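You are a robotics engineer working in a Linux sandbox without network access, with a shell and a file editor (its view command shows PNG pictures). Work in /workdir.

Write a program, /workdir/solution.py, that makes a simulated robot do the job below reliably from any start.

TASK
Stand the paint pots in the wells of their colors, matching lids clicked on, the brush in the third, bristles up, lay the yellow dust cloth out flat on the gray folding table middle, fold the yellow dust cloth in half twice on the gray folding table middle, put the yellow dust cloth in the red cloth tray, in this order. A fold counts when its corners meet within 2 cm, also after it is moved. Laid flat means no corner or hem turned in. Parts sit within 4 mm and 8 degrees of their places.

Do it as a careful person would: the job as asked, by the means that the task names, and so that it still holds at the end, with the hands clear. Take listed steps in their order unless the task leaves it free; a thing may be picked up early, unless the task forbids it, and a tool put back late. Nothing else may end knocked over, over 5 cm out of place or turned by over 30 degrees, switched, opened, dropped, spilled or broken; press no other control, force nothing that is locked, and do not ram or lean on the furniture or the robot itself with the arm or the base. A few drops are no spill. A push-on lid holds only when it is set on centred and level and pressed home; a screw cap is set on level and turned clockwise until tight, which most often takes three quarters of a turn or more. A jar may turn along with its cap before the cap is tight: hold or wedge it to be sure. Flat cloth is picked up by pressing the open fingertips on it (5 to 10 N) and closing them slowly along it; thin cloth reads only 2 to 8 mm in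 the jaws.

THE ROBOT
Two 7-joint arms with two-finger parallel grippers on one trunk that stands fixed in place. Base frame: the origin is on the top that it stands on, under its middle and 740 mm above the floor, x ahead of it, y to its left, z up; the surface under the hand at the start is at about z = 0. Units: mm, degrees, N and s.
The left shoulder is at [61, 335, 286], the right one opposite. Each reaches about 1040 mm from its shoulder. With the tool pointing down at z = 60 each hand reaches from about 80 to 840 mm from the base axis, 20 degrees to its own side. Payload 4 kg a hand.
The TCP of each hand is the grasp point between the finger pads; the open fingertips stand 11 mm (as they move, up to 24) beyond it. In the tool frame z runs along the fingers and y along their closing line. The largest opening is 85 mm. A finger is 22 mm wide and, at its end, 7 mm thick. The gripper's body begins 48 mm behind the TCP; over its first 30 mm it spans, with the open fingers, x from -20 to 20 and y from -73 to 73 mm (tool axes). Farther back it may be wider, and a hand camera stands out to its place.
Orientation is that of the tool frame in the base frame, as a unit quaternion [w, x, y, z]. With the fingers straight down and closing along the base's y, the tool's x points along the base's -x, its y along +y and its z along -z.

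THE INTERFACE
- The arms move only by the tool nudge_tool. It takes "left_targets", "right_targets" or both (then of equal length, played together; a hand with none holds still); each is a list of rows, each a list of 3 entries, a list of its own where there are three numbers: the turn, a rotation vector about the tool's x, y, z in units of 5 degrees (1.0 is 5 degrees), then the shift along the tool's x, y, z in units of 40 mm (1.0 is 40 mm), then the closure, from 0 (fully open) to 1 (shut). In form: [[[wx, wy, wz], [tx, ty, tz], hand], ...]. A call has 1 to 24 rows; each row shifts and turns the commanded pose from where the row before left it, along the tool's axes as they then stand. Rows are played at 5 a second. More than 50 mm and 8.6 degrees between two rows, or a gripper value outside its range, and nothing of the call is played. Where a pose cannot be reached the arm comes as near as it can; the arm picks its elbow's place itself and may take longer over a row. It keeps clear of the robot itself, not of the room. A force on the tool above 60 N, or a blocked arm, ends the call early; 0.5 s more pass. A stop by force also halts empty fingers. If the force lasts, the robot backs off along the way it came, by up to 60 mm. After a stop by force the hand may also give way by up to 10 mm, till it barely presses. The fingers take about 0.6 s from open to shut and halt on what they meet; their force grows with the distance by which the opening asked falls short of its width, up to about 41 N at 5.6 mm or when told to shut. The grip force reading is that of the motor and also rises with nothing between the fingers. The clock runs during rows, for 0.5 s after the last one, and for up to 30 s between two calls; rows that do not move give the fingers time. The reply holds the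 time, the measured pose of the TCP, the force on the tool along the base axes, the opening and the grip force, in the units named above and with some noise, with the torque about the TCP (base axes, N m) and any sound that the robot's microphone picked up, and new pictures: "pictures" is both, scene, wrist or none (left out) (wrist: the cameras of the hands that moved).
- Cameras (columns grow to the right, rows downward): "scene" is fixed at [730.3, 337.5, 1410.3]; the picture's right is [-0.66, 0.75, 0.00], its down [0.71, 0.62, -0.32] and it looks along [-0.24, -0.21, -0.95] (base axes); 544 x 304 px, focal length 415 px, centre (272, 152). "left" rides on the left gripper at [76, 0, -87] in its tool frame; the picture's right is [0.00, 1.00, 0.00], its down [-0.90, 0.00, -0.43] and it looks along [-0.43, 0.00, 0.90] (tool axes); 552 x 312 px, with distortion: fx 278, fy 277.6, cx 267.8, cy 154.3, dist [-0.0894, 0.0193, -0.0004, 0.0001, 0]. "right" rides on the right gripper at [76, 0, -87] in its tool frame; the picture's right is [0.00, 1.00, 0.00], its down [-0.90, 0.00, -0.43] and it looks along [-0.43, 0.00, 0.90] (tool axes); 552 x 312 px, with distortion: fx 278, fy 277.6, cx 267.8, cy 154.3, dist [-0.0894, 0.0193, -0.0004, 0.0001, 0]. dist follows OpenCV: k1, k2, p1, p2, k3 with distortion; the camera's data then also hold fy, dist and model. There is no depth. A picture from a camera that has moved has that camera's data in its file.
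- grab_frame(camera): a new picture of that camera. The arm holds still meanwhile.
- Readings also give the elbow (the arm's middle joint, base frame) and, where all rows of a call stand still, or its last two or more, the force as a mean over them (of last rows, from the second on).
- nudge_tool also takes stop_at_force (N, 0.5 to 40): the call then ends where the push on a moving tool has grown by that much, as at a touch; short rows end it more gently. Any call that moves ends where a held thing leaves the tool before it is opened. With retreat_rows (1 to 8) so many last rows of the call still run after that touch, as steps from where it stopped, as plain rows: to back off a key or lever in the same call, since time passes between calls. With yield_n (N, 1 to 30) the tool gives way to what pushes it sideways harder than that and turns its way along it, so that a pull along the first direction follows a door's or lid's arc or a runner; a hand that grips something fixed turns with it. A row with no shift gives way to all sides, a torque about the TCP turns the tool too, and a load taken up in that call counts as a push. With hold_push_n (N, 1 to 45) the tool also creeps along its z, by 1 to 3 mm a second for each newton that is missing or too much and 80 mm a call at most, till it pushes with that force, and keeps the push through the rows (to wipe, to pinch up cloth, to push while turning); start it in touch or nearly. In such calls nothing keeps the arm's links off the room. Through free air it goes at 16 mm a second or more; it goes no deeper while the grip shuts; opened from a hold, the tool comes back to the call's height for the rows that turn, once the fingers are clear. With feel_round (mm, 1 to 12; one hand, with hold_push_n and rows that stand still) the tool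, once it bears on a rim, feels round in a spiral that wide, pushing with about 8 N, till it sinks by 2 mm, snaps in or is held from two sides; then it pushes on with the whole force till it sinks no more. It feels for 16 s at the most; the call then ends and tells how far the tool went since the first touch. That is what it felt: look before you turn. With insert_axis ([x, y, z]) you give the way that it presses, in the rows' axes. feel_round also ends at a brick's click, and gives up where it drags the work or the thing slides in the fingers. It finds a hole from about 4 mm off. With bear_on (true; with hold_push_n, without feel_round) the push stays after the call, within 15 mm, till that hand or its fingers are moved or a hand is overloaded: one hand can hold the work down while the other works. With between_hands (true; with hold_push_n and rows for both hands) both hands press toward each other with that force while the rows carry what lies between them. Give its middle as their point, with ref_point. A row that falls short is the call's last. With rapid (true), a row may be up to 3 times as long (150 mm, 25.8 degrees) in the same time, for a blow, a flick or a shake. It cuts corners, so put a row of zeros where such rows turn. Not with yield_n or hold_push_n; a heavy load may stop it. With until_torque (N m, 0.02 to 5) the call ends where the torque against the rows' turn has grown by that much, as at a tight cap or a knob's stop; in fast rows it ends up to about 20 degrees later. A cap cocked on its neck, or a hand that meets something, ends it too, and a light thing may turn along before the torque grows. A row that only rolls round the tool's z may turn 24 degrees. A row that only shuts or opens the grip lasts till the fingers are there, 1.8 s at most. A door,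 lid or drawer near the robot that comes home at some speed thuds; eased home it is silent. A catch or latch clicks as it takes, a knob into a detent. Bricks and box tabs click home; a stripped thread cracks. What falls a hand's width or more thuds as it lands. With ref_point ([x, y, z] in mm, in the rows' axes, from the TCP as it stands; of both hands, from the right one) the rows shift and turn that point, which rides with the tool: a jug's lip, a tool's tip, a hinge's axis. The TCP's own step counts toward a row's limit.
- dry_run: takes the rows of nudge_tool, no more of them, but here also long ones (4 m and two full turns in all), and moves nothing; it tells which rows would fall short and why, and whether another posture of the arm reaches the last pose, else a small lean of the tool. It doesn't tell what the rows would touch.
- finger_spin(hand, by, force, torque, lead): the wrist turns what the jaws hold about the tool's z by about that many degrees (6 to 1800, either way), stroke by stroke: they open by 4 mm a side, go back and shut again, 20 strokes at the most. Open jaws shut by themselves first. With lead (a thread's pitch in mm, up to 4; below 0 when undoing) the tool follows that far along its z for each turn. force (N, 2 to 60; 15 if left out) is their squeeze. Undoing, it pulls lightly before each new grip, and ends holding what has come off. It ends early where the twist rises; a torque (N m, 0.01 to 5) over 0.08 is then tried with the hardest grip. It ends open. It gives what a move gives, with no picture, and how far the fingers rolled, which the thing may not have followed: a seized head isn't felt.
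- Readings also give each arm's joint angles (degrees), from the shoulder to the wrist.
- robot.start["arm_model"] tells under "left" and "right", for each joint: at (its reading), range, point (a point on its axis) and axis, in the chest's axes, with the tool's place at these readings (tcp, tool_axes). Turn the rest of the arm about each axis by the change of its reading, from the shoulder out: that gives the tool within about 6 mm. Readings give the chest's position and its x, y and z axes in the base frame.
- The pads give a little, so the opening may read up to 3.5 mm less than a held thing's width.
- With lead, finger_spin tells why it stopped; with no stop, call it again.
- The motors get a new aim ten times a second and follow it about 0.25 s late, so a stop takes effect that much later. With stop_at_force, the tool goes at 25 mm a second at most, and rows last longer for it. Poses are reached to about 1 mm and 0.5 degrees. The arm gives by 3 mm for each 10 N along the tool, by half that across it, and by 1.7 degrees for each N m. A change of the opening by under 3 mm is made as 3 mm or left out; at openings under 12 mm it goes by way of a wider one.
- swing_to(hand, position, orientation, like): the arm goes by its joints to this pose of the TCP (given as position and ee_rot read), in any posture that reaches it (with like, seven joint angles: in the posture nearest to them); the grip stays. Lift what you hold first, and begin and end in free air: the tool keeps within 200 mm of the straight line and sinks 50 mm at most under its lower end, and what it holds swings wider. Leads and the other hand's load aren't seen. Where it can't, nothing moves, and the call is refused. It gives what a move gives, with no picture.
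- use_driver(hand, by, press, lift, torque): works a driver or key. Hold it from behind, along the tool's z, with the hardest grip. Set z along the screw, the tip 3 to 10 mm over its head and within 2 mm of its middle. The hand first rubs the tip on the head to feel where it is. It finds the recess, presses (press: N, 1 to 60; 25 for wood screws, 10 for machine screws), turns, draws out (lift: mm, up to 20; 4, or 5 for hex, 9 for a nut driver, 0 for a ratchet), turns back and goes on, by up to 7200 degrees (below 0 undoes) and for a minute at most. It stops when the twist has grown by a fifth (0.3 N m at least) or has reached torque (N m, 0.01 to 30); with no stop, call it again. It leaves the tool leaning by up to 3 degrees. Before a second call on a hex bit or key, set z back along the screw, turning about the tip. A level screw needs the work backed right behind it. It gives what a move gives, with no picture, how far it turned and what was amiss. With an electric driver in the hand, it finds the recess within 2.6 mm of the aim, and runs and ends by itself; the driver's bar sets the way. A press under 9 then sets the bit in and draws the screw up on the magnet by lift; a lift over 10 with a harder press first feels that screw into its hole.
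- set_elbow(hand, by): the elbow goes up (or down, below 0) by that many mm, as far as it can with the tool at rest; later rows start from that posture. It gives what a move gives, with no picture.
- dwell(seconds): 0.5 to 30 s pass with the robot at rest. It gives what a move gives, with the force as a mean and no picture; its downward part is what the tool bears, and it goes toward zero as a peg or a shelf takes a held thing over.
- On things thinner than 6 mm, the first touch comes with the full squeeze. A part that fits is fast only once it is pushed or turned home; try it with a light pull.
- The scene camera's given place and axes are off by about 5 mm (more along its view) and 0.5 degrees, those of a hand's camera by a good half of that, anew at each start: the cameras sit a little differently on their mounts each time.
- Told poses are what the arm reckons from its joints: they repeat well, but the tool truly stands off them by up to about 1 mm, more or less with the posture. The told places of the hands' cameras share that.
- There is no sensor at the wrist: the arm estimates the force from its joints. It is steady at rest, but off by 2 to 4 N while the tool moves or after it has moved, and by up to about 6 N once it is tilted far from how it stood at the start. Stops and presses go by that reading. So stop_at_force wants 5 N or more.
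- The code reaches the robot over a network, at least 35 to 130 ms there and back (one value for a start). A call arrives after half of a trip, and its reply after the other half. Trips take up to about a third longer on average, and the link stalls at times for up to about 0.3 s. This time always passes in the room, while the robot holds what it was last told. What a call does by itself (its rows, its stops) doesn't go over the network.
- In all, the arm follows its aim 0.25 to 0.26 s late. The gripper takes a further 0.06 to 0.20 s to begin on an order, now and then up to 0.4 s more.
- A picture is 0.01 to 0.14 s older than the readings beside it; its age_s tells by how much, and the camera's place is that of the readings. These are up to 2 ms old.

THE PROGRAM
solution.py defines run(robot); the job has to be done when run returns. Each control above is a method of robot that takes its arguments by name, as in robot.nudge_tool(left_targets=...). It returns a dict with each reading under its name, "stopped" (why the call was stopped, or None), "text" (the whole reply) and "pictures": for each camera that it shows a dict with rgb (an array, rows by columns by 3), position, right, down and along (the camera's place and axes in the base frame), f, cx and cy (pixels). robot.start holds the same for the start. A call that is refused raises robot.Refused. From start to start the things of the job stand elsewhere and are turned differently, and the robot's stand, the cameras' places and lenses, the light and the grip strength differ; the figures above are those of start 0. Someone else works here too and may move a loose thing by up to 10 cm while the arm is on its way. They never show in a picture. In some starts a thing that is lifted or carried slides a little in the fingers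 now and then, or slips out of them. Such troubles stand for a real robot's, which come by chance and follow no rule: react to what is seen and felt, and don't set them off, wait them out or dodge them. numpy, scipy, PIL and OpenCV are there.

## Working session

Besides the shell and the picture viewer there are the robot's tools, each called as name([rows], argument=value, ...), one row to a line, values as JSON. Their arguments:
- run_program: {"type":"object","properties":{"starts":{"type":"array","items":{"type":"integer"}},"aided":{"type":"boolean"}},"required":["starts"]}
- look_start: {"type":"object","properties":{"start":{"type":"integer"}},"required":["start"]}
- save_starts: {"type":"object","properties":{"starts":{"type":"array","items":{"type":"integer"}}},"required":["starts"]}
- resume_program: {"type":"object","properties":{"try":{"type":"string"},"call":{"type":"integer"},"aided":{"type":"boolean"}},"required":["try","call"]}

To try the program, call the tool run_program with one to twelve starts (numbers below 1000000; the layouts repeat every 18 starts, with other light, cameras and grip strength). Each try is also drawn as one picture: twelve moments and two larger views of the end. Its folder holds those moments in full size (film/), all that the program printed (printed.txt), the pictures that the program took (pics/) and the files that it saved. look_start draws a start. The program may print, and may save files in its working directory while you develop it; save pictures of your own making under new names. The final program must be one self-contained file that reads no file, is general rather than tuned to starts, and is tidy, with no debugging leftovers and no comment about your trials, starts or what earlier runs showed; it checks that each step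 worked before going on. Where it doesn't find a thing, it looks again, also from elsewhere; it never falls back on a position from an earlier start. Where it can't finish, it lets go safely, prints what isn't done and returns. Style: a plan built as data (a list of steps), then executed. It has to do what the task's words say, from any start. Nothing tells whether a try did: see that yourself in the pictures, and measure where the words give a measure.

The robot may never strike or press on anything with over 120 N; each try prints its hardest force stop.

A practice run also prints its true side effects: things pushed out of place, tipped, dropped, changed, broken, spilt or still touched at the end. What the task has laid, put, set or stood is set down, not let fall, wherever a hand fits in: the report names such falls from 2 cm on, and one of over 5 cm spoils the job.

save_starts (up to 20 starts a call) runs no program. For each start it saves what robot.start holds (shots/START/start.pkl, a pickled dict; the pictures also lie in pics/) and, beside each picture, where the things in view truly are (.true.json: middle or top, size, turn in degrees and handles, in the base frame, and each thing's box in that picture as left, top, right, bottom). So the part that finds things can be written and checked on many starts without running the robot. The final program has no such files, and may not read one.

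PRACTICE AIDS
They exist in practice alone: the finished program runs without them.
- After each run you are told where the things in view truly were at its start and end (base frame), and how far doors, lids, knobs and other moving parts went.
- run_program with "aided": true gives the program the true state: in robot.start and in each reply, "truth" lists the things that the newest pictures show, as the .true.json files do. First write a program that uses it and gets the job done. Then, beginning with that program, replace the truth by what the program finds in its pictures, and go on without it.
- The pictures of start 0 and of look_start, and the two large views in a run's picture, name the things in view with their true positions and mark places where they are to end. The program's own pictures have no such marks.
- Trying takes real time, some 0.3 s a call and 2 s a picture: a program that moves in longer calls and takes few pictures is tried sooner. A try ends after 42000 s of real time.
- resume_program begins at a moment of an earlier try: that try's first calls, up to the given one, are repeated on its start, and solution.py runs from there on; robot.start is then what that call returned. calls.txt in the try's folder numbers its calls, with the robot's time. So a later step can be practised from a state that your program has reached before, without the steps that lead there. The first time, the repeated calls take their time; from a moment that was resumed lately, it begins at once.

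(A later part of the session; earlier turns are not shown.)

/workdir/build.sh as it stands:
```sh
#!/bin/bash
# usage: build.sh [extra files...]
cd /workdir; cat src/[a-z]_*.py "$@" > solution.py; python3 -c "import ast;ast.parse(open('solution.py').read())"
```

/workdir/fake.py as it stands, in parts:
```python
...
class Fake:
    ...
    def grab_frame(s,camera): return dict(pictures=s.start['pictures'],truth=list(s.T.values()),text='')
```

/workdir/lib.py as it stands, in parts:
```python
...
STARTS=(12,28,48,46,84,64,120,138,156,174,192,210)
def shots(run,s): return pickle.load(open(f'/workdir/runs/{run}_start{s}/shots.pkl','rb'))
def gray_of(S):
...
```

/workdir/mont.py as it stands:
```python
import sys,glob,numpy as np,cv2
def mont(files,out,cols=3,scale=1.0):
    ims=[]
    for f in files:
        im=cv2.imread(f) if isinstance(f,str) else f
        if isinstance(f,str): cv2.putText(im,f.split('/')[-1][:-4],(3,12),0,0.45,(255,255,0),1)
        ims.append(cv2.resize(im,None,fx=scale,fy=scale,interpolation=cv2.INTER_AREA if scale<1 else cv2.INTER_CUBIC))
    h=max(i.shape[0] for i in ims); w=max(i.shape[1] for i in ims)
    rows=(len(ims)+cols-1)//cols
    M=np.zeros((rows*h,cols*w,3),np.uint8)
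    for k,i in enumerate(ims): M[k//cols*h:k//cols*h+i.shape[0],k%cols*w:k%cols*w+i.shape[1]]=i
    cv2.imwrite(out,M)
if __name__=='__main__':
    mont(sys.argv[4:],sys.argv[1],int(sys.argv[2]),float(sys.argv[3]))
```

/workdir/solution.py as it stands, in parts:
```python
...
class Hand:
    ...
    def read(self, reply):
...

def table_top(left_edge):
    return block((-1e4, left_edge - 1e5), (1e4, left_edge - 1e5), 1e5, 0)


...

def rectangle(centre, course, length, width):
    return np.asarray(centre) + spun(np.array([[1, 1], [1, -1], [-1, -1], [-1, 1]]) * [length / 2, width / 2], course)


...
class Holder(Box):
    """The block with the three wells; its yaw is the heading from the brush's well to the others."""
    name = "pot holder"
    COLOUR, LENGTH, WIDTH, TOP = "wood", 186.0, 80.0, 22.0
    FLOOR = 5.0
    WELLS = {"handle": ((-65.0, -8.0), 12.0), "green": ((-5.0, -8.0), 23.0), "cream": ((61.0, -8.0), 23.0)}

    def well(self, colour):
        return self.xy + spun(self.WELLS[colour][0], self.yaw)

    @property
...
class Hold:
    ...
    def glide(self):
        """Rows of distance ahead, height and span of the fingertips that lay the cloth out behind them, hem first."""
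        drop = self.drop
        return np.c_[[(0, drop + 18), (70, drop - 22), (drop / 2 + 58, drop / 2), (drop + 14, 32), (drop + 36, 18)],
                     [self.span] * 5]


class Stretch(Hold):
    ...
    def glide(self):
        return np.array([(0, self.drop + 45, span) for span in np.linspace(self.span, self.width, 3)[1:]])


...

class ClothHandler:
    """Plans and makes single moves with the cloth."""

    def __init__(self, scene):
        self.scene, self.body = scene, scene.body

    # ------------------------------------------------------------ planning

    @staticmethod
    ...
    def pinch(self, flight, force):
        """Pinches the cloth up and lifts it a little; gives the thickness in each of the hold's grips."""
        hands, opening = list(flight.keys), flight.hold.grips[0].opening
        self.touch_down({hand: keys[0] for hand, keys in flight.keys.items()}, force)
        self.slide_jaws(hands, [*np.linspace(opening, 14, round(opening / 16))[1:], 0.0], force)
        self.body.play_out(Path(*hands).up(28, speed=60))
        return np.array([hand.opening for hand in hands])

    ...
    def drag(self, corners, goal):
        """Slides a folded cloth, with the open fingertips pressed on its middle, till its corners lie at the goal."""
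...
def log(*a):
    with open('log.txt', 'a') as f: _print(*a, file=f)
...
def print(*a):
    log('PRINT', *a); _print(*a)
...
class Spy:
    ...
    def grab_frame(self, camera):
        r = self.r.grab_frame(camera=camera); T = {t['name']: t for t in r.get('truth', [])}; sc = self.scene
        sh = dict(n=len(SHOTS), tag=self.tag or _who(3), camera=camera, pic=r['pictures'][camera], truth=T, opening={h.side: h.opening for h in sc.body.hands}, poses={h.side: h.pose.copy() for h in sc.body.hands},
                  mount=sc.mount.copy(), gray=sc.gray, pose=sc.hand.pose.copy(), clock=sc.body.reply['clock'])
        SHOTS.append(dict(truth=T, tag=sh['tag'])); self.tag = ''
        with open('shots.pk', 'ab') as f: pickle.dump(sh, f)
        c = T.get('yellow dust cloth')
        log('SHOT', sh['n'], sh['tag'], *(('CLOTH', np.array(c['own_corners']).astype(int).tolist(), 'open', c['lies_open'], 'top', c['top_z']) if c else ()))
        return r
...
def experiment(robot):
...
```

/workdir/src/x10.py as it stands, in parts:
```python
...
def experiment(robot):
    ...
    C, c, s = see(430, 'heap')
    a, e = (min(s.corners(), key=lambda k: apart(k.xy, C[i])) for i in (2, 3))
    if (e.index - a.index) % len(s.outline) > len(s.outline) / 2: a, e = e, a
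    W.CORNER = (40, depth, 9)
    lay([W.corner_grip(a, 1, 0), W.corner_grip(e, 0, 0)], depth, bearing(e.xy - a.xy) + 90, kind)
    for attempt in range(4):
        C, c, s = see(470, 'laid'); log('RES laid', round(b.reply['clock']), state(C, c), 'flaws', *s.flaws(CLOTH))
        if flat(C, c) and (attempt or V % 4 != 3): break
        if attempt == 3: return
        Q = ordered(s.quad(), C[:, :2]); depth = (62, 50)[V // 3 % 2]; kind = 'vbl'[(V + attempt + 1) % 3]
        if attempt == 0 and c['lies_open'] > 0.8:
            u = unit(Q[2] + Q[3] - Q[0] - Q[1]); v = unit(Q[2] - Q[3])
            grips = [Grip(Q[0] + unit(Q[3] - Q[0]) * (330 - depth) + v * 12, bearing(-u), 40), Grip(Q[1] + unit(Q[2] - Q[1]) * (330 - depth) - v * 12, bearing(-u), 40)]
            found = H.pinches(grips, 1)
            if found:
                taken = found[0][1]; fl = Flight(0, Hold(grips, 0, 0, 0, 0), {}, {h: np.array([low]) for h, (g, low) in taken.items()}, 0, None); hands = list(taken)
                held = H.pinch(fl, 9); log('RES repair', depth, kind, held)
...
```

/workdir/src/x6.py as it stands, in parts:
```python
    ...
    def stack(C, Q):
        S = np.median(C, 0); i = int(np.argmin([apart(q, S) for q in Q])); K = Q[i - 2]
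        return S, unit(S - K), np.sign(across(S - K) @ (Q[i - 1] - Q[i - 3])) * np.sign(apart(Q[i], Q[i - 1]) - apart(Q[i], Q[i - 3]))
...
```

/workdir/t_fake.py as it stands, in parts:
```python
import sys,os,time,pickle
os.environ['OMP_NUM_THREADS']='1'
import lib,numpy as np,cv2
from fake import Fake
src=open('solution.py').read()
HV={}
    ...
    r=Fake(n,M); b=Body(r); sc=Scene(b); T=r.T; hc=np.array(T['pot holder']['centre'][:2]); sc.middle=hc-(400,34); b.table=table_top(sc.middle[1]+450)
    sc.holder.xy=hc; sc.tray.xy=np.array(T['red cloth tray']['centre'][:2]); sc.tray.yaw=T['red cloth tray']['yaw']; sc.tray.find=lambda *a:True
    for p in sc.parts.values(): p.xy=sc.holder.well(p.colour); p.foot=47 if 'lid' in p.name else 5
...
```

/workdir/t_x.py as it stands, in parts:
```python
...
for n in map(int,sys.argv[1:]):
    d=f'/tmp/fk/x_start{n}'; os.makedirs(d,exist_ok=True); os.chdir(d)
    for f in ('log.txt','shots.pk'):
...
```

```bash
cd /workdir; cat > t_exp.py <<'E'
"""t_exp.py N: dry-runs the experiment() of the current dev build against the kinematic stand-in."""
import sys,os,time,pickle
os.environ['OMP_NUM_THREADS']='1'
import lib,numpy as np,cv2
from fake import Fake
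src=open('solution.py').read()
for n in map(int,sys.argv[1:]):
    os.makedirs(f'/tmp/fk/x_start{n}',exist_ok=True); os.chdir(f'/tmp/fk/x_start{n}'); open('log.txt','w'); open('shots.pk','w')
    M={}; exec(src,M); r=Fake(n,M); T=r.T; c=T['yellow dust cloth']; st={}
    def put(Q,op=1.): st['poly']=np.array(Q); c['own_corners']=np.c_[Q,[1,1,3,3]].tolist(); c['lies_open']=op
    put(np.array(c['own_corners'])[:,:2],.3)
    class V:
        def plan(s,z,centre,reach,step):
            line=np.arange(-reach,reach+.5); g=np.stack(np.meshgrid(centre[0]+line,centre[1]+line,indexing='ij'),-1); m=np.zeros(g.shape[:2],'u1')
            cv2.fillPoly(m,[np.round(st['poly']-g[0,0])[:,::-1].astype('i4')],1)
            return g,(m[...,None]*np.array([0,.24,-1.3])).astype('f4'),np.ones(m.shape,bool)
    def survey(sc):
        hc=np.array(T['pot holder']['centre'][:2]); sc.middle=hc-(400,34); sc.body.table=M['table_top'](sc.middle[1]+450)
        sc.holder.xy=hc; sc.tray.xy=np.array(T['red cloth tray']['centre'][:2]); sc.tray.yaw=T['red cloth tray']['yaw']; sc.tray.find=lambda *a:True
        for p in sc.parts.values(): p.xy=sc.holder.well(p.colour); p.foot=47 if 'lid' in p.name else 5
        sc.shoot=lambda:(sc.body.robot.grab_frame('left'),V())[1]
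    M['Scene'].survey=survey; H=M['ClothHandler']; glide,pinch,drag=H.glide,H.pinch,H.drag; count=[0]
    def _glide(s,p):
        glide(s,p); Q=p.shape; h=p.hold; count[0]+=1
        if h.body is None: put(M['rectangle'](Q.mean(0),p.course,h.length+4,h.width),.5)
        else: put(M['rectangle'](Q.mean(0),p.course,330,270)[[2,3,0,1]],.9 if count[0]<2 else 1.)
    def _pinch(s,fl,force): pinch(s,fl,force); return np.array([4.,4.][:len(fl.keys)])
    def _drag(s,a,g): drag(s,a,g); put(g)
    H.glide,H.pinch,H.drag=_glide,_pinch,_drag
    M['run'](r); print(n,round(r.r['clock']),'s'); os.system("grep -A14 CRASH log.txt; grep -E '^(RES|EV|PRINT)' log.txt | cut -c1-170")
E
python3 t_exp.py 12 28 2>&1 | cut -c1-170 | head -70
```

```text
RES variant 0 depth 30 v iron 0
RES pinch [4. 4.] course -90.0
RES laid 41 n3 open 0.9 top 61 z [1, 1, 3, 3] 03:330 12:330 01:270 23:270 flaws [-0.  0.  0.  0.] 1.494417039997545
RES repair 62 b [4. 4.]
RES repair up n5 open 0.9 top 61 z [1, 1, 3, 3] 03:330 12:330 01:270 23:270
RES laid 61 n8 open 0.9 top 61 z [1, 1, 3, 3] 03:330 12:330 01:270 23:270 flaws [-0.  0.  0.  0.] 1.494417039997545
RES relay 0 1 62 l
RES pinch [4. 4.] course 90.0
RES laid 99 n11 open 1.0 top 61 z [1, 1, 3, 3] 03:330 12:330 01:270 23:270 flaws [ 0. -0. -0.  0.] 1.4944172700594298
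RES grip1 [4. 4.]
RES fold1 n12 open 0.5 top 61 z [1, 1, 3, 3] 03:165 12:165 01:270 23:270 course -75.0 low-top (ahead,left) [([0, 3], [165.0, 0.0]), ([1, 2], [165.0, -0.0])]
RES grip2 64 [3.0, 3.0] course 15.0 top layer [3, 2]
RES hang n14 tipz 121 OB IB IT OT ahead [198 198 -72 -72] left [  25 -140 -140   25] z [3 1 1 3] SPREAD 316 top 61.0 [3.0, 3.0]
RES touch n16 tipz 81 OB IB IT OT ahead [ 128  128 -142 -142] left [  25 -140 -140   25] z [3 1 1 3] SPREAD 316 top 61.0 [3.0, 3.0]
RES land now n17 tipz 18 OB IB IT OT ahead [  59   59 -211 -211] left [  24 -141 -141   24] z [3 1 1 3] SPREAD 316 top 61.0 [3.0, 3.0]
RES rehang n18 tipz 138 OB IB IT OT ahead [198 198 -72 -72] left [  25 -140 -140   25] z [3 1 1 3] SPREAD 316 top 61.0 [3.0, 3.0]
RES land early n19 tipz 18 OB IB IT OT ahead [  59   59 -211 -211] left [  25 -140 -140   25] z [3 1 1 3] SPREAD 316 top 61.0 [3.0, 3.0]
RES rehang n20 tipz 138 OB IB IT OT ahead [198 198 -72 -72] left [  25 -140 -140   25] z [3 1 1 3] SPREAD 316 top 61.0 [3.0, 3.0]
RES land comb n21 tipz 18 OB IB IT OT ahead [  49   49 -221 -221] left [  25 -140 -140   25] z [3 1 1 3] SPREAD 316 top 61.0 [3.0, 3.0]
RES rehang n22 tipz 138 OB IB IT OT ahead [198 198 -72 -72] left [  25 -140 -140   25] z [3 1 1 3] SPREAD 316 top 61.0 [3.0, 3.0]
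RES land fast n23 tipz 18 OB IB IT OT ahead [  59   59 -211 -211] left [  25 -140 -140   25] z [3 1 1 3] SPREAD 316 top 61.0 [3.0, 3.0]
RES released n24 tipz 119 OB IB IT OT ahead [  18   18 -252 -252] left [  25 -140 -140   25] z [3 1 1 3] SPREAD 316 top 61.0 [36.00000000000001, 36.00000000000001]
RES quarter n25 open 0.5 top 61 z [1, 1, 3, 3] 03:165 12:165 01:270 23:270 [105.2  30.7 105.2  30.7] 1.7705106032801654
RES variant 1 depth 30 b iron 1
RES pinch [4. 4.] course -90.0
RES laid 39 n3 open 0.9 top 70 z [1, 1, 3, 3] 03:330 12:330 01:270 23:270 flaws [-0.  0.  0.  0.] 1.494417039997545
RES repair 62 l [4. 4.]
RES repair up n5 open 0.9 top 70 z [1, 1, 3, 3] 03:330 12:330 01:270 23:270
RES laid 63 n8 open 0.9 top 70 z [1, 1, 3, 3] 03:330 12:330 01:270 23:270 flaws [-0.  0.  0.  0.] 1.494417039997545
RES relay 0 1 62 v
RES pinch [4. 4.] course 90.0
RES laid 100 n11 open 1.0 top 70 z [1, 1, 3, 3] 03:330 12:330 01:270 23:270 flaws [ 0. -0. -0.  0.] 1.4944172700594298
RES grip1 [4. 4.]
RES fold1 n12 open 0.5 top 70 z [1, 1, 3, 3] 03:165 12:165 01:270 23:270 course -75.0 low-top (ahead,left) [([0, 3], [165.0, 0.0]), ([1, 2], [165.0, -0.0])]
RES ironed n13 open 0.5 top 70 z [1, 1, 3, 3] 03:165 12:165 01:270 23:270 flaws [0.2 0.7 0.2 0.7] 1.7705111978224628
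RES grip2 64 [3.0, 3.0] course 15.0 top layer [3, 2]
RES hang n15 tipz 121 OB IB IT OT ahead [198 198 -72 -72] left [  25 -140 -140   25] z [3 1 1 3] SPREAD 316 top 70.0 [3.0, 3.0]
RES touch n17 tipz 81 OB IB IT OT ahead [ 128  128 -142 -142] left [  25 -140 -140   25] z [3 1 1 3] SPREAD 316 top 70.0 [3.0, 3.0]
RES land now n18 tipz 18 OB IB IT OT ahead [  59   59 -211 -211] left [  24 -141 -141   24] z [3 1 1 3] SPREAD 316 top 70.0 [3.0, 3.0]
RES rehang n19 tipz 138 OB IB IT OT ahead [198 198 -72 -72] left [  25 -140 -140   25] z [3 1 1 3] SPREAD 316 top 70.0 [3.0, 3.0]
RES land comb n20 tipz 18 OB IB IT OT ahead [  49   49 -221 -221] left [  25 -140 -140   25] z [3 1 1 3] SPREAD 316 top 70.0 [3.0, 3.0]
RES rehang n21 tipz 138 OB IB IT OT ahead [198 198 -72 -72] left [  25 -140 -140   25] z [3 1 1 3] SPREAD 316 top 70.0 [3.0, 3.0]
RES land fast n22 tipz 18 OB IB IT OT ahead [  59   59 -211 -211] left [  24 -141 -141   24] z [3 1 1 3] SPREAD 316 top 70.0 [3.0, 3.0]
RES rehang n23 tipz 138 OB IB IT OT ahead [198 198 -72 -72] left [  25 -140 -140   25] z [3 1 1 3] SPREAD 316 top 70.0 [3.0, 3.0]
RES land arc n24 tipz 18 OB IB IT OT ahead [  91   91 -179 -179] left [  25 -140 -140   25] z [3 1 1 3] SPREAD 316 top 70.0 [3.0, 3.0]
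RES released n25 tipz 119 OB IB IT OT ahead [  50   50 -220 -220] left [  25 -140 -140   25] z [3 1 1 3] SPREAD 316 top 70.0 [36.00000000000001, 36.00000000000001]
RES quarter n26 open 0.5 top 70 z [1, 1, 3, 3] 03:165 12:165 01:270 23:270 [105.2  30.7 105.2  30.7] 1.7705106032801654
12 175 s
28 203 s
```

```bash
cd /workdir; sed -i "s/        if attempt == 3: return/        if attempt == 3:\n            if c['lies_open'] < 0.92: return\n            break/" src/x10.py; ./build.sh src/dev.py src/x10.py
```

```text
(no output)
```

run_program(starts=[12,28,2,6,14,15,48,46,20,24,32,33], aided=true)

```text
start 12: the program ran to its end; ended at 214 s after 127 calls; force stops 0; side effects: none; picture: runs/018_start12/film.png
truly, at the start (base frame, mm): cream paint pot middle [630.0, 234.0, 25.0], turned -31.0 degrees; green paint pot middle [548.0, 400.0, 25.0], turned 113.0 degrees; stubby touch-up brush middle [502.0, 121.0, 46.0], turned -142.0 degrees; cream pot lid middle [675.0, 363.0, 7.0], turned 12.0 degrees; green pot lid middle [458.0, 334.0, 7.0], turned 153.0 degrees; yellow dust cloth middle [278.0, 47.0, 18.0], its own corners [[327.0, 94.0, 1.0], [197.0, 115.0, 1.0], [180.0, -45.0, 2.0], [403.0, -5.0, 1.0]], 34% lying open; gray folding table middle top [250.0, 100.0, 0.0], turned -180.0 degrees; red cloth tray inside top [587.0, -51.0, 4.0], turned -162.0 degrees; red cloth tray middle [587.0, -51.0, 15.0], turned -162.0 degrees; pot holder middle [650.0, 134.0, 11.0], turned -180.0 degrees
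truly, at the end (base frame, mm): cream paint pot middle [630.0, 234.0, 25.0], turned -31.0 degrees; green paint pot middle [548.0, 400.0, 25.0], turned 113.0 degrees; stubby touch-up brush middle [502.0, 121.0, 46.0], turned -142.0 degrees; cream pot lid middle [675.0, 363.0, 7.0], turned 12.0 degrees; green pot lid middle [458.0, 334.0, 7.0], turned 153.0 degrees; yellow dust cloth middle [288.0, 66.0, 3.0], its own corners [[273.0, 277.0, 1.0], [84.0, 79.0, 1.0], [272.0, -116.0, 1.0], [461.0, 79.0, 1.0]], 86% lying open; gray folding table middle top [250.0, 100.0, 0.0], turned -180.0 degrees; red cloth tray inside top [587.0, -51.0, 4.0], turned -162.0 degrees; shop rag middle [524.0, -552.0, 143.0], its own corners [[421.0, -485.0, 143.0], [427.0, -623.0, 143.0], [623.0, -615.0, 143.0], [617.0, -478.0, 145.0]], 100% lying open; hot glue gun middle [334.0, -674.0, 162.0], turned 90.0 degrees; red cloth tray middle [587.0, -51.0, 15.0], turned -162.0 degrees

start 28: the program ran to its end; ended at 225 s after 123 calls; force stops 0; side effects: none; picture: runs/018_start28/film.png
truly, at the start (base frame, mm): cream paint pot middle [742.0, 256.0, 25.0], turned 121.0 degrees; green paint pot middle [640.0, 369.0, 25.0], turned 179.0 degrees; stubby touch-up brush middle [531.0, 38.0, 46.0], turned 158.0 degrees; cream pot lid middle [381.0, 368.0, 7.0], turned -70.0 degrees; green pot lid middle [498.0, 163.0, 7.0], turned -157.0 degrees; yellow dust cloth middle [259.0, 56.0, 22.0], its own corners [[262.0, 132.0, 1.0], [138.0, 107.0, 14.0], [199.0, -33.0, 1.0], [410.0, 22.0, 1.0]], 32% lying open; red cloth tray inside top [580.0, -134.0, 4.0], turned -176.0 degrees; red cloth tray middle [580.0, -134.0, 15.0], turned -176.0 degrees; pot holder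 middle [650.0, 134.0, 11.0], turned 180.0 degrees
truly, at the end (base frame, mm): cream paint pot middle [742.0, 256.0, 25.0], turned 121.0 degrees; green paint pot middle [640.0, 369.0, 25.0], turned 179.0 degrees; stubby touch-up brush middle [531.0, 38.0, 46.0], turned 158.0 degrees; cream pot lid middle [381.0, 368.0, 7.0], turned -70.0 degrees; green pot lid middle [498.0, 163.0, 7.0], turned -157.0 degrees; yellow dust cloth middle [240.0, 140.0, 4.0], its own corners [[326.0, 302.0, 1.0], [89.0, 260.0, 1.0], [143.0, -37.0, 1.0], [412.0, 27.0, 1.0]], 86% lying open; gray folding table middle top [250.0, 100.0, 0.0], turned 180.0 degrees; red cloth tray inside top [591.0, -164.0, 4.0], turned -168.0 degrees; red cloth tray middle [591.0, -164.0, 15.0], turned -168.0 degrees; hot glue gun middle [334.0, -674.0, 162.0], turned 90.0 degrees

start 2: the program ran to its end; ended at 122 s after 68 calls; force stops 0; side effects: touch cloth is still touched; picture: runs/018_start2/film.png
truly, at the start (base frame, mm): cream paint pot middle [397.0, 222.0, 25.0], turned -90.0 degrees; green paint pot middle [470.0, 255.0, 25.0], turned -31.0 degrees; stubby touch-up brush middle [395.0, 141.0, 46.0], turned -159.0 degrees; cream pot lid middle [440.0, 340.0, 7.0], turned 50.0 degrees; green pot lid middle [337.0, 314.0, 7.0], turned 76.0 degrees; yellow dust cloth middle [203.0, 98.0, 17.0], its own corners [[250.0, 155.0, 1.0], [116.0, 188.0, 1.0], [115.0, 32.0, 1.0], [340.0, 14.0, 15.0]], 36% lying open; gray folding table middle top [150.0, 100.0, 0.0], turned -180.0 degrees; red cloth tray inside top [497.0, -89.0, 4.0], turned -153.0 degrees; red cloth tray middle [497.0, -89.0, 15.0], turned -153.0 degrees; pot holder middle [550.0, 134.0,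 11.0], turned -180.0 degrees
truly, at the end (base frame, mm): cream paint pot middle [397.0, 222.0, 25.0], turned -90.0 degrees; green paint pot middle [470.0, 255.0, 25.0], turned -31.0 degrees; stubby touch-up brush middle [395.0, 141.0, 46.0], turned -159.0 degrees; green pot lid middle [337.0, 314.0, 7.0], turned 76.0 degrees; yellow dust cloth middle [173.0, 175.0, 3.0], its own corners [[274.0, 332.0, 1.0], [17.0, 253.0, 1.0], [70.0, -8.0, 1.0], [341.0, 46.0, 1.0]], 88% lying open; red cloth tray inside top [497.0, -89.0, 4.0], turned -153.0 degrees; pot holder middle [550.0, 134.0, 11.0], turned -180.0 degrees; folded orange t-shirt middle [-336.0, 88.0, 29.0], turned -179.0 degrees; red cloth tray middle [497.0, -89.0, 15.0], turned -153.0 degrees
truly, parts that move: glue gun trigger slides from 0 (shut) to 12 (open) mm: -0 at the start, -0 to -0 on the way, -0 at the end; glue gun switch turns from -25 (shut) to 25 (open) degrees: -25 at the start, -25 to -25 on the way, -25 at the end
CRASH

start 6: the program ran to its end; ended at 341 s after 184 calls; force stops 0; side effects: none; picture: runs/018_start6/film.png
truly, at the start (base frame, mm): cream paint pot middle [600.0, 293.0, 25.0], turned -132.0 degrees; green paint pot middle [470.0, 296.0, 25.0], turned -156.0 degrees; stubby touch-up brush middle [472.0, 199.0, 46.0], turned 178.0 degrees; cream pot lid middle [378.0, 454.0, 7.0], turned -75.0 degrees; green pot lid middle [579.0, 429.0, 7.0], turned 68.0 degrees; yellow dust cloth middle [236.0, 91.0, 21.0], its own corners [[252.0, 144.0, 1.0], [121.0, 141.0, 23.0], [195.0, -2.0, 9.0], [375.0, 55.0, 3.0]], 28% lying open; red cloth tray inside top [567.0, -36.0, 4.0], turned 168.0 degrees; red cloth tray middle [567.0, -36.0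, 15.0], turned 168.0 degrees; pot holder middle [600.0, 184.0, 11.0], turned 180.0 degrees
truly, at the end (base frame, mm): cream paint pot middle [600.0, 293.0, 25.0], turned -132.0 degrees; green paint pot middle [470.0, 296.0, 25.0], turned -156.0 degrees; stubby touch-up brush middle [472.0, 199.0, 46.0], turned 178.0 degrees; cream pot lid middle [378.0, 454.0, 7.0], turned -75.0 degrees; green pot lid middle [579.0, 429.0, 7.0], turned 68.0 degrees; yellow dust cloth middle [271.0, 121.0, 3.0], its own corners [[240.0, 278.0, 1.0], [191.0, 13.0, 4.0], [173.0, -17.0, 1.0], [185.0, 245.0, 1.0]], 54% lying open; gray folding table middle top [200.0, 150.0, 0.0], turned 180.0 degrees; red cloth tray inside top [570.0, -38.0, 4.0], turned 167.0 degrees; shop rag middle [473.0, -502.0, 143.0], its own corners [[370.0, -435.0, 143.0], [376.0, -573.0, 143.0], [573.0, -565.0, 143.0], [567.0, -428.0, 145.0]], 100% lying open; glue gun trigger middle [267.0, -594.0, 162.0], slid to -0.0 (shut 0.0, open 12.0); hot glue gun middle [284.0, -624.0, 162.0], turned 90.0 degrees; tape measure middle [-20.0, -530.0, 173.0], turned -60.0 degrees; red cloth tray middle [570.0, -38.0, 15.0], turned 167.0 degrees
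truly, parts that move: glue gun trigger slides from 0 (shut) to 12 (open) mm: -0 at the start, -0 to -0 on the way, -0 at the end
CRASH

start 14: the program ran to its end; ended at 203 s after 107 calls; force stops 0; side effects: none; picture: runs/018_start14/film.png
truly, at the start (base frame, mm): cream paint pot middle [520.0, 325.0, 25.0], turned 148.0 degrees; green paint pot middle [612.0, 319.0, 25.0], turned 138.0 degrees; stubby touch-up brush middle [430.0, 185.0, 46.0], turned -152.0 degrees; cream pot lid middle [524.0, 227.0, 7.0], turned -108.0 degrees; green pot lid middle [449.0, 115.0, 7.0], turned -173.0 degrees; yellow dust cloth middle [222.0, 102.0, 22.0], its own corners [[286.0, 146.0, 1.0], [184.0, 219.0, 14.0], [129.0, 52.0, 12.0], [291.0, -36.0, 1.0]], 29% lying open; red cloth tray inside top [529.0, -94.0, 4.0], turned 144.0 degrees; red cloth tray middle [529.0, -94.0, 15.0], turned 144.0 degrees; pot holder middle [600.0, 134.0, 11.0], turned -180.0 degrees
truly, at the end (base frame, mm): cream paint pot middle [520.0, 325.0, 25.0], turned 148.0 degrees; green paint pot middle [612.0, 319.0, 25.0], turned 138.0 degrees; stubby touch-up brush middle [430.0, 185.0, 46.0], turned -152.0 degrees; cream pot lid middle [524.0, 227.0, 7.0], turned -108.0 degrees; green pot lid middle [449.0, 115.0, 7.0], turned -173.0 degrees; yellow dust cloth middle [262.0, 19.0, 2.0], its own corners [[315.0, 213.0, 1.0], [74.0, 77.0, 1.0], [191.0, -133.0, 4.0], [426.0, 1.0, 6.0]], 72% lying open; gray folding table middle top [200.0, 100.0, 0.0], turned -180.0 degrees; red cloth tray inside top [529.0, -94.0, 4.0], turned 144.0 degrees; shop rag middle [474.0, -552.0, 143.0], its own corners [[371.0, -485.0, 143.0], [377.0, -623.0, 143.0], [573.0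, -615.0, 143.0], [567.0, -478.0, 145.0]], 100% lying open; red cloth tray middle [529.0, -94.0, 15.0], turned 144.0 degrees; hot glue gun middle [284.0, -674.0, 162.0], turned 90.0 degrees

start 15: the program ran to its end; ended at 200 s after 114 calls; force stops 0; side effects: none; picture: runs/018_start15/film.png
truly, at the start (base frame, mm): cream paint pot middle [265.0, 386.0, 25.0], turned -178.0 degrees; green paint pot middle [432.0, 110.0, 25.0], turned 92.0 degrees; stubby touch-up brush middle [453.0, 203.0, 46.0], turned -151.0 degrees; cream pot lid middle [550.0, 287.0, 7.0], turned 173.0 degrees; green pot lid middle [470.0, 501.0, 7.0], turned -127.0 degrees; yellow dust cloth middle [174.0, 125.0, 24.0], its own corners [[189.0, 202.0, 1.0], [76.0, 198.0, 15.0], [125.0, 39.0, 14.0], [312.0, 70.0, 1.0]], 29% lying open; gray folding table middle top [200.0, 150.0, 0.0], turned 180.0 degrees; red cloth tray inside top [489.0, -58.0, 4.0], turned -167.0 degrees; red cloth tray middle [489.0, -58.0, 15.0], turned -167.0 degrees; pot holder middle [600.0, 184.0, 11.0], turned 180.0 degrees
truly, at the end (base frame, mm): cream paint pot middle [265.0, 386.0, 25.0], turned -178.0 degrees; green paint pot middle [432.0, 110.0, 25.0], turned 92.0 degrees; stubby touch-up brush middle [453.0, 203.0, 46.0], turned -151.0 degrees; cream pot lid middle [550.0, 287.0, 7.0], turned 173.0 degrees; green pot lid middle [470.0, 501.0, 7.0], turned -127.0 degrees; yellow dust cloth middle [215.0, 111.0, 4.0], its own corners [[254.0, 318.0, 1.0], [18.0, 177.0, 1.0], [151.0, -47.0, 1.0], [374.0, 98.0, 1.0]], 84% lying open; gray folding table middle top [200.0, 150.0, 0.0], turned 180.0 degrees; red cloth tray inside top [550.0, -69.0, 4.0], turned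 -140.0 degrees; shop rag middle [473.0, -502.0, 143.0], its own corners [[370.0, -435.0, 143.0], [376.0, -573.0, 143.0], [573.0, -565.0, 143.0], [567.0, -428.0, 145.0]], 100% lying open; glue gun trigger middle [267.0, -594.0, 162.0], slid to -0.0 (shut 0.0, open 12.0); hot glue gun middle [284.0, -624.0, 162.0], turned 90.0 degrees; tape measure middle [-20.0, -530.0, 173.0], turned -60.0 degrees; red cloth tray middle [550.0, -69.0, 15.0], turned -140.0 degrees
truly, parts that move: glue gun trigger slides from 0 (shut) to 12 (open) mm: -0 at the start, -0 to -0 on the way, -0 at the end

start 48: the program ran to its end; ended at 234 s after 128 calls; force stops 0; side effects: none; picture: runs/018_start48/film.png
truly, at the start (base frame, mm): cream paint pot middle [631.0, 234.0, 25.0], turned -31.0 degrees; green paint pot middle [548.0, 400.0, 25.0], turned 113.0 degrees; stubby touch-up brush middle [502.0, 121.0, 46.0], turned -142.0 degrees; cream pot lid middle [675.0, 363.0, 7.0], turned 12.0 degrees; green pot lid middle [458.0, 334.0, 7.0], turned 153.0 degrees; yellow dust cloth middle [278.0, 47.0, 18.0], its own corners [[327.0, 94.0, 1.0], [197.0, 115.0, 1.0], [180.0, -45.0, 2.0], [403.0, -5.0, 1.0]], 34% lying open; red cloth tray inside top [587.0, -51.0, 4.0], turned -162.0 degrees; red cloth tray middle [587.0, -51.0, 15.0], turned -162.0 degrees; pot holder middle [650.0, 134.0, 11.0], turned 180.0 degrees
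truly, at the end (base frame, mm): cream paint pot middle [631.0, 234.0, 25.0], turned -31.0 degrees; green paint pot middle [548.0, 400.0, 25.0], turned 113.0 degrees; stubby touch-up brush middle [502.0, 121.0, 46.0], turned -142.0 degrees; cream pot lid middle [675.0, 363.0, 7.0], turned 12.0 degrees; green pot lid middle [458.0, 334.0, 7.0], turned 153.0 degrees; yellow dust cloth middle [315.0, 44.0, 8.0], its own corners [[347.0, 204.0, 1.0], [151.0, 12.0, 1.0], [205.0, 11.0, 1.0], [455.0, 57.0, 1.0]], 45% lying open; gray folding table middle top [250.0, 100.0, 0.0], turned 180.0 degrees; red cloth tray inside top [605.0, -72.0, 4.0], turned -155.0 degrees; shop rag middle [523.0, -552.0, 143.0], its own corners [[420.0, -485.0, 143.0], [426.0, -623.0, 143.0], [623.0, -615.0, 143.0], [617.0, -478.0, 145.0]], 100% lying open; hot glue gun middle [334.0, -674.0, 162.0], turned 90.0 degrees

start 46: the program ran to its end; ended at 216 s after 118 calls; force stops 0; side effects: none; picture: runs/018_start46/film.png
truly, at the start (base frame, mm): cream paint pot middle [742.0, 256.0, 25.0], turned 121.0 degrees; green paint pot middle [640.0, 369.0, 25.0], turned 179.0 degrees; stubby touch-up brush middle [531.0, 38.0, 46.0], turned 158.0 degrees; cream pot lid middle [381.0, 368.0, 7.0], turned -70.0 degrees; green pot lid middle [498.0, 163.0, 7.0], turned -157.0 degrees; yellow dust cloth middle [259.0, 56.0, 22.0], its own corners [[262.0, 132.0, 1.0], [138.0, 107.0, 14.0], [199.0, -33.0, 1.0], [410.0, 22.0, 1.0]], 32% lying open; red cloth tray inside top [580.0, -134.0, 4.0], turned -176.0 degrees; red cloth tray middle [580.0, -134.0, 15.0], turned -176.0 degrees; pot holder middle [650.0, 134.0, 11.0], turned 180.0 degrees
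truly, at the end (base frame, mm): cream paint pot middle [742.0, 256.0, 25.0], turned 121.0 degrees; green paint pot middle [640.0, 369.0, 25.0], turned 179.0 degrees; stubby touch-up brush middle [531.0, 38.0, 46.0], turned 158.0 degrees; cream pot lid middle [381.0, 368.0, 7.0], turned -70.0 degrees; green pot lid middle [498.0, 163.0, 7.0], turned -157.0 degrees; yellow dust cloth middle [324.0, 64.0, 3.0], its own corners [[388.0, 254.0, 1.0], [140.0, 139.0, 1.0], [271.0, -118.0, 2.0], [479.0, 43.0, 3.0]], 78% lying open; gray folding table middle top [250.0, 100.0, 0.0], turned 180.0 degrees; red cloth tray inside top [580.0, -134.0, 4.0], turned -176.0 degrees; red cloth tray middle [580.0, -134.0, 15.0], turned -176.0 degrees; hot glue gun middle [334.0, -674.0, 162.0], turned 90.0 degrees

start 20: the program ran to its end; ended at 201 s after 102 calls; force stops 0; side effects: none; picture: runs/018_start20/film.png
truly, at the start (base frame, mm): cream paint pot middle [397.0, 222.0, 25.0], turned -90.0 degrees; green paint pot middle [470.0, 255.0, 25.0], turned -31.0 degrees; stubby touch-up brush middle [395.0, 141.0, 46.0], turned -159.0 degrees; cream pot lid middle [440.0, 340.0, 7.0], turned 50.0 degrees; green pot lid middle [337.0, 314.0, 7.0], turned 76.0 degrees; yellow dust cloth middle [203.0, 98.0, 17.0], its own corners [[250.0, 155.0, 1.0], [116.0, 188.0, 1.0], [115.0, 32.0, 1.0], [340.0, 14.0, 15.0]], 36% lying open; gray folding table middle top [150.0, 100.0, 0.0], turned 180.0 degrees; red cloth tray inside top [497.0, -89.0, 4.0], turned -153.0 degrees; red cloth tray middle [497.0, -89.0, 15.0], turned -153.0 degrees; pot holder middle [550.0, 134.0, 11.0], turned 180.0 degrees
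truly, at the end (base frame, mm): cream paint pot middle [397.0, 222.0, 25.0], turned -90.0 degrees; green paint pot middle [470.0, 255.0, 25.0], turned -31.0 degrees; stubby touch-up brush middle [395.0, 141.0, 46.0], turned -159.0 degrees; cream pot lid middle [440.0, 340.0, 7.0], turned 50.0 degrees; green pot lid middle [337.0, 314.0, 7.0], turned 76.0 degrees; yellow dust cloth middle [204.0, 89.0, 5.0], its own corners [[284.0, 281.0, 1.0], [35.0, 172.0, 1.0], [145.0, -89.0, 16.0], [332.0, 15.0, 1.0]], 72% lying open; gray folding table middle top [150.0, 100.0, 0.0], turned 180.0 degrees; red cloth tray inside top [497.0, -89.0, 4.0], turned -153.0 degrees; shop rag middle [423.0, -552.0, 143.0], its own corners [[320.0, -485.0, 143.0], [326.0, -623.0, 143.0], [523.0, -615.0, 143.0], [517.0, -478.0, 145.0]], 100% lying open; red cloth tray middle [497.0, -89.0, 15.0], turned -153.0 degrees; glue gun trigger middle [217.0, -644.0, 162.0], slid to -0.0 (shut 0.0, open 12.0); hot glue gun middle [234.0, -674.0, 162.0], turned 90.0 degrees
truly, parts that move: glue gun trigger slides from 0 (shut) to 12 (open) mm: -0 at the start, -0 to -0 on the way, -0 at the end

start 24: the program ran to its end; ended at 225 s after 124 calls; force stops 0; side effects: none; picture: runs/018_start24/film.png
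truly, at the start (base frame, mm): cream paint pot middle [600.0, 293.0, 25.0], turned -132.0 degrees; green paint pot middle [470.0, 296.0, 25.0], turned -156.0 degrees; stubby touch-up brush middle [472.0, 199.0, 46.0], turned 178.0 degrees; cream pot lid middle [378.0, 454.0, 7.0], turned -75.0 degrees; green pot lid middle [579.0, 429.0, 7.0], turned 68.0 degrees; yellow dust cloth middle [236.0, 91.0, 21.0], its own corners [[252.0, 144.0, 1.0], [121.0, 141.0, 23.0], [195.0, -2.0, 9.0], [375.0, 55.0, 3.0]], 28% lying open; red cloth tray inside top [567.0, -36.0, 4.0], turned 168.0 degrees; red cloth tray middle [567.0, -36.0, 15.0], turned 168.0 degrees; pot holder middle [600.0, 184.0, 11.0], turned 180.0 degrees
truly, at the end (base frame, mm): cream paint pot middle [600.0, 293.0, 25.0], turned -132.0 degrees; green paint pot middle [470.0, 296.0, 25.0], turned -156.0 degrees; stubby touch-up brush middle [472.0, 199.0, 46.0], turned 178.0 degrees; cream pot lid middle [378.0, 454.0, 7.0], turned -75.0 degrees; green pot lid middle [579.0, 429.0, 7.0], turned 68.0 degrees; yellow dust cloth middle [262.0, 97.0, 4.0], its own corners [[247.0, 307.0, 1.0], [55.0, 112.0, 1.0], [270.0, -102.0, 1.0], [433.0, 111.0, 1.0]], 87% lying open; gray folding table middle top [200.0, 150.0, 0.0], turned 180.0 degrees; red cloth tray inside top [588.0, -50.0, 4.0], turned 165.0 degrees; shop rag middle [473.0, -502.0, 143.0], its own corners [[370.0, -435.0, 143.0], [376.0, -573.0, 143.0], [573.0, -565.0, 143.0], [567.0, -428.0, 145.0]], 100% lying open; glue gun trigger middle [267.0, -594.0, 162.0], slid to -0.0 (shut 0.0, open 12.0); hot glue gun middle [284.0, -624.0, 162.0], turned 90.0 degrees; red cloth tray middle [588.0, -50.0, 15.0], turned 165.0 degrees
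truly, parts that move: glue gun trigger slides from 0 (shut) to 12 (open) mm: -0 at the start, -0 to -0 on the way, -0 at the end

start 32: the program ran to its end; ended at 196 s after 108 calls; force stops 0; side effects: none; picture: runs/018_start32/film.png
truly, at the start (base frame, mm): cream paint pot middle [520.0, 325.0, 25.0], turned 148.0 degrees; green paint pot middle [612.0, 319.0, 25.0], turned 138.0 degrees; stubby touch-up brush middle [430.0, 184.0, 46.0], turned -152.0 degrees; cream pot lid middle [524.0, 227.0, 7.0], turned -108.0 degrees; green pot lid middle [449.0, 115.0, 7.0], turned -173.0 degrees; yellow dust cloth middle [222.0, 102.0, 22.0], its own corners [[286.0, 145.0, 1.0], [184.0, 219.0, 14.0], [129.0, 52.0, 12.0], [291.0, -36.0, 1.0]], 29% lying open; red cloth tray inside top [529.0, -94.0, 4.0], turned 144.0 degrees; red cloth tray middle [529.0, -94.0, 15.0], turned 144.0 degrees; pot holder middle [600.0, 134.0, 11.0], turned 180.0 degrees
truly, at the end (base frame, mm): cream paint pot middle [520.0, 325.0, 25.0], turned 148.0 degrees; green paint pot middle [612.0, 319.0, 25.0], turned 138.0 degrees; stubby touch-up brush middle [430.0, 184.0, 46.0], turned -152.0 degrees; cream pot lid middle [524.0, 227.0, 7.0], turned -108.0 degrees; green pot lid middle [449.0, 115.0, 7.0], turned -173.0 degrees; yellow dust cloth middle [262.0, 18.0, 2.0], its own corners [[314.0, 212.0, 1.0], [74.0, 77.0, 1.0], [188.0, -133.0, 5.0], [427.0, 1.0, 2.0]], 74% lying open; gray folding table middle top [200.0, 100.0, 0.0], turned 180.0 degrees; red cloth tray inside top [529.0, -94.0, 4.0], turned 144.0 degrees; shop rag middle [473.0, -552.0, 143.0], its own corners [[370.0, -485.0, 143.0], [376.0, -623.0, 143.0], [573.0, -615.0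, 143.0], [567.0, -478.0, 145.0]], 100% lying open; red cloth tray middle [529.0, -94.0, 15.0], turned 144.0 degrees; hot glue gun middle [284.0, -674.0, 162.0], turned 90.0 degrees

start 33: the program ran to its end; ended at 127 s after 72 calls; force stops 0; side effects: none; picture: runs/018_start33/film.png
truly, at the start (base frame, mm): cream paint pot middle [265.0, 386.0, 25.0], turned -178.0 degrees; green paint pot middle [432.0, 110.0, 25.0], turned 92.0 degrees; stubby touch-up brush middle [453.0, 203.0, 46.0], turned -151.0 degrees; cream pot lid middle [550.0, 287.0, 7.0], turned 173.0 degrees; green pot lid middle [470.0, 501.0, 7.0], turned -127.0 degrees; yellow dust cloth middle [174.0, 125.0, 24.0], its own corners [[189.0, 202.0, 1.0], [76.0, 198.0, 15.0], [125.0, 39.0, 14.0], [312.0, 70.0, 1.0]], 29% lying open; gray folding table middle top [200.0, 150.0, 0.0], turned 180.0 degrees; red cloth tray inside top [489.0, -58.0, 4.0], turned -167.0 degrees; red cloth tray middle [489.0, -58.0, 15.0], turned -167.0 degrees; pot holder middle [600.0, 184.0, 11.0], turned 180.0 degrees
truly, at the end (base frame, mm): cream paint pot middle [265.0, 386.0, 25.0], turned -178.0 degrees; green paint pot middle [432.0, 110.0, 25.0], turned 92.0 degrees; stubby touch-up brush middle [453.0, 203.0, 46.0], turned -151.0 degrees; cream pot lid middle [550.0, 287.0, 7.0], turned 173.0 degrees; green pot lid middle [470.0, 501.0, 7.0], turned -127.0 degrees; yellow dust cloth middle [141.0, 46.0, 9.0], its own corners [[42.0, 199.0, 1.0], [105.0, 66.0, 1.0], [189.0, -99.0, 4.0], [153.0, 119.0, 2.0]], 41% lying open; gray folding table middle top [200.0, 150.0, 0.0], turned 180.0 degrees; red cloth tray inside top [490.0, -59.0, 4.0], turned -167.0 degrees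; shop rag middle [473.0, -502.0, 143.0], its own corners [[370.0, -435.0, 143.0], [376.0, -573.0, 143.0], [573.0, -565.0, 143.0], [567.0, -428.0, 145.0]], 100% lying open; glue gun trigger middle [267.0, -594.0, 162.0], slid to -0.0 (shut 0.0, open 12.0); hot glue gun middle [284.0, -624.0, 162.0], turned 90.0 degrees; red cloth tray middle [490.0, -59.0, 15.0], turned -167.0 degrees
truly, parts that move: glue gun trigger slides from 0 (shut) to 12 (open) mm: -0 at the start, -0 to -0 on the way, -0 at the end
```

```bash
cd /workdir; for s in 12 28 2 6 14 15 48 46 20 24 32 33; do echo "== $s"; grep -E "^(RES|PRINT)" runs/018_start$s/log.txt | cut -c5-150 | sed 's/flaws.*//'; done; grep -A12 CRASH runs/018_start2/log.txt | tail -4;  grep -A22 CRASH runs/018_start6/log.txt | tail -4
```

```text
== 12
variant 0 depth 30 v iron 0
pinch [2.7 2.4] course -45.0
laid 83 n11 open 0.98 top 18 z [1, 1, 1, 1] 03:337 12:330 01:274 23:255 
repair 62 b [2.7 2.7]
repair up n13 open 0.72 top 85 z [1, 1, 20, 20] 03:236 12:226 01:273 23:268
laid 118 n17 open 0.67 top 31 z [1, 1, 3, 2] 03:216 12:232 01:275 23:252 
relay 0 1 62 l
pinch [2.4 2.7] course 105.0
laid 168 n21 open 0.71 top 16 z [1, 1, 2, 1] 03:240 12:229 01:268 23:276 
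relay 3 2 62 v
pinch [2.7 2.4] course -45.0
laid 214 n25 open 0.86 top 18 z [1, 1, 1, 1] 03:273 12:271 01:274 23:272 
== 28
variant 1 depth 30 b iron 1
pinch [2.8 2.8] course -60.0
laid 95 n11 open 0.81 top 15 z [1, 1, 15, 9] 03:271 12:266 01:272 23:269 
repair 62 l [1.1 1.7]
repair up n13 open 0.83 top 78 z [1, 1, 74, 70] 03:274 12:270 01:271 23:271
laid 150 n17 open 0.78 top 35 z [1, 1, 5, 5] 03:207 12:209 01:272 23:272 
relay 0 1 62 v
pinch [2.5 2.5] course 105.0
laid 196 n21 open 0.85 top 32 z [1, 1, 1, 1] 03:280 12:312 01:244 23:275 
relay 3 2 62 b
pinch [2.8 1.1] course -60.0
laid 225 n22 open 0.86 top 31 z [1, 1, 1, 1] 03:288 12:302 01:241 23:277 
== 2
variant 2 depth 30 l iron 0
pinch [2.7 2.7] course -60.0
laid 90 n11 open 0.86 top 19 z [1, 1, 1, 1] 03:294 12:288 01:273 23:262 
relay 0 1 62 v
pinch [2.4 1.7] course 105.0
CRASH Traceback (most recent call last):
== 6
variant 3 depth 30 v iron 1
pinch [2.9 2.9] course -45.0
laid 100 n11 open 1.0 top 6 z [1, 1, 1, 1] 03:335 12:329 01:271 23:273 
repair 50 b [0.  2.9]
repair up n13 open 0.89 top 71 z [1, 1, 24, 1] 03:332 12:256 01:272 23:266
laid 138 n17 open 0.9 top 19 z [1, 1, 1, 1] 03:299 12:275 01:274 23:261 
relay 0 1 50 l
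pinch [2.9 2.9] course 120.0
laid 193 n20 open 0.73 top 17 z [1, 2, 1, 1] 03:239 12:237 01:268 23:272 
relay 3 2 50 v
pinch [2.9 2.9] course -45.0
laid 238 n24 open 0.93 top 20 z [1, 1, 1, 1] 03:291 12:334 01:275 23:239 
grip1 [2.9 2.9]
fold1 n27 open 0.56 top 17 z [1, 4, 2, 1] 03:73 12:44 01:274 23:268 course -60.0 low-top (ahead,left) [([0, 3], [54.0, 48.0]), ([2, 1], [4.0, -44.
ironed n29 open 0.56 top 19 z [1, 3, 1, 1] 03:65 12:35 01:274 23:268 
CRASH Traceback (most recent call last):
== 14
variant 4 depth 30 b iron 0
pinch [2.4 2.8] course -75.0
laid 90 n10 open 0.86 top 24 z [1, 1, 1, 2] 03:270 12:290 01:274 23:272 
relay 0 1 50 l
pinch [2.8 3.2] course 90.0
laid 147 n14 open 0.74 top 14 z [1, 3, 10, 2] 03:241 12:235 01:268 23:275 
relay 0 1 50 v
no plan
laid 151 n15 open 0.74 top 14 z [1, 3, 10, 2] 03:241 12:235 01:268 23:275 
relay 3 2 50 b
pinch [2.8 2.4] course -60.0
laid 203 n19 open 0.72 top 16 z [1, 1, 4, 6] 03:239 12:240 01:277 23:271 
== 15
variant 5 depth 30 l iron 1
pinch [2.7 1.5] course -60.0
laid 89 n11 open 0.81 top 24 z [1, 1, 3, 1] 03:262 12:274 01:274 23:267 
repair 50 v [2.7 0. ]
repair up n13 open 0.83 top 18 z [1, 1, 1, 1] 03:264 12:283 01:274 23:270
laid 118 n17 open 0.88 top 19 z [1, 1, 1, 1] 03:265 12:305 01:274 23:274 
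relay 0 1 50 b
pinch [2.7 2.7] course 120.0
laid 158 n20 open 0.73 top 18 z [2, 1, 1, 1] 03:237 12:236 01:273 23:276 
relay 3 2 50 l
pinch [2.7 2.7] course -60.0
laid 200 n24 open 0.84 top 38 z [1, 1, 1, 1] 03:251 12:261 01:275 23:266 
== 48
variant 6 depth 44 v iron 0
pinch [2. 2.] course -45.0
laid 84 n11 open 0.83 top 17 z [1, 1, 1, 1] 03:315 12:292 01:274 23:198 
repair 62 b [2.  2.8]
repair up n13 open 0.73 top 87 z [1, 1, 55, 62] 03:283 12:234 01:273 23:241
laid 153 n17 open 0.67 top 28 z [1, 1, 11, 10] 03:206 12:199 01:276 23:252 
relay 0 1 62 l
pinch [2. 0.] course 105.0
laid 193 n18 open 0.65 top 23 z [7, 1, 11, 1] 03:193 12:200 01:270 23:262 
relay 3 2 62 v
pinch [3.6 2.4] course -45.0
laid 234 n22 open 0.45 top 35 z [1, 1, 1, 1] 03:182 12:54 01:274 23:254 
== 46
variant 7 depth 44 b iron 1
pinch [2.9 2.9] course -60.0
laid 92 n11 open 0.86 top 25 z [1, 1, 1, 1] 03:287 12:279 01:273 23:272 
relay 0 1 62 l
pinch [2.9 2.9] course 105.0
laid 141 n15 open 0.71 top 12 z [1, 1, 2, 1] 03:233 12:228 01:268 23:275 
relay 0 1 62 v
pinch [1.9 1.2] course 105.0
laid 172 n16 open 0.7 top 14 z [1, 1, 2, 1] 03:232 12:222 01:272 23:274 
relay 3 2 62 b
pinch [2.9 1.7] course -45.0
laid 216 n20 open 0.78 top 17 z [1, 1, 2, 3] 03:230 12:288 01:273 23:263 
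== 20
variant 8 depth 44 l iron 0
pinch [0.  2.3] course -60.0
laid 72 n8 open 0.36 top 55 z [1, 1, 1, 1] 03:145 12:168 01:138 23:231 
relay 0 1 62 v
pinch [0.  2.7] course 105.0
laid 106 n9 open 0.4 top 47 z [1, 1, 1, 1] 03:155 12:198 01:138 23:232 
relay 0 1 62 b
pinch [2.7 0. ] course 135.0
laid 133 n10 open 0.4 top 47 z [1, 1, 1, 1] 03:134 12:204 01:143 23:235 
relay 3 2 62 l
pinch [3.5 2.3] course -60.0
laid 201 n13 open 0.72 top 28 z [1, 1, 16, 1] 03:270 12:284 01:272 23:214 
== 24
variant 9 depth 44 v iron 1
pinch [2.9 2.9] course -45.0
laid 98 n11 open 0.85 top 29 z [1, 1, 1, 1] 03:269 12:284 01:270 23:265 
repair 50 b [12.8  2.9]
repair up n13 open 0.82 top 75 z [1, 1, 54, 58] 03:260 12:267 01:270 23:267
laid 134 n17 open 0.81 top 29 z [1, 1, 1, 16] 03:233 12:264 01:269 23:269 
relay 0 1 50 l
pinch [2.9 2.9] course 120.0
laid 181 n20 open 0.73 top 18 z [1, 2, 1, 1] 03:240 12:231 01:268 23:274 
relay 3 2 50 v
pinch [2.9 2.9] course -45.0
laid 224 n24 open 0.87 top 24 z [1, 1, 1, 1] 03:270 12:303 01:274 23:268 
== 32
variant 10 depth 44 b iron 0
pinch [2.6 2.9] course -60.0
laid 91 n11 open 0.79 top 24 z [1, 1, 1, 1] 03:270 12:257 01:275 23:267 
relay 0 1 50 l
pinch [2.6 2.9] course 90.0
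laid 139 n15 open 0.74 top 16 z [1, 2, 4, 1] 03:240 12:238 01:269 23:275 
relay 0 1 50 v
no plan
laid 143 n16 open 0.74 top 16 z [1, 2, 4, 1] 03:240 12:238 01:269 23:275 
relay 3 2 50 b
pinch [2.9 2.9] course -60.0
laid 196 n20 open 0.74 top 17 z [1, 1, 5, 2] 03:239 12:239 01:275 23:274 
== 33
variant 11 depth 44 l iron 1
pinch [3.5 2.9] course -60.0
laid 86 n10 open 0.38 top 42 z [1, 1, 1, 2] 03:137 12:180 01:138 23:204 
relay 0 1 50 v
no plan
laid 88 n11 open 0.38 top 42 z [1, 1, 1, 2] 03:137 12:180 01:138 23:204 
relay 0 1 50 b
no plan
laid 90 n12 open 0.38 top 42 z [1, 1, 1, 2] 03:137 12:180 01:138 23:204 
relay 3 2 50 l
pinch [0.  2.9] course -60.0
laid 127 n13 open 0.41 top 34 z [1, 1, 4, 2] 03:137 12:185 01:147 23:221 
                     ~~~~~~~~~^^^^^^^^^^^^^^^^^^^^^^^^^^^^^^^^^^^^^^^^^^^^^^^^^^^^^^^^^
  File "solution.py", line 2269, in land_flap
    b.play_out(Path(*hands).up(30, speed=90).up(70))
    ~~~~~~~~~~^^^^^^^^^^^^^^^^^^^^^^^^^^^^^^^^^^^^^^
  File "solution.py", line 2018, in check_half
    raise Trouble("the first fold is not true")
<run_path>.Trouble: the first fold is not true
```

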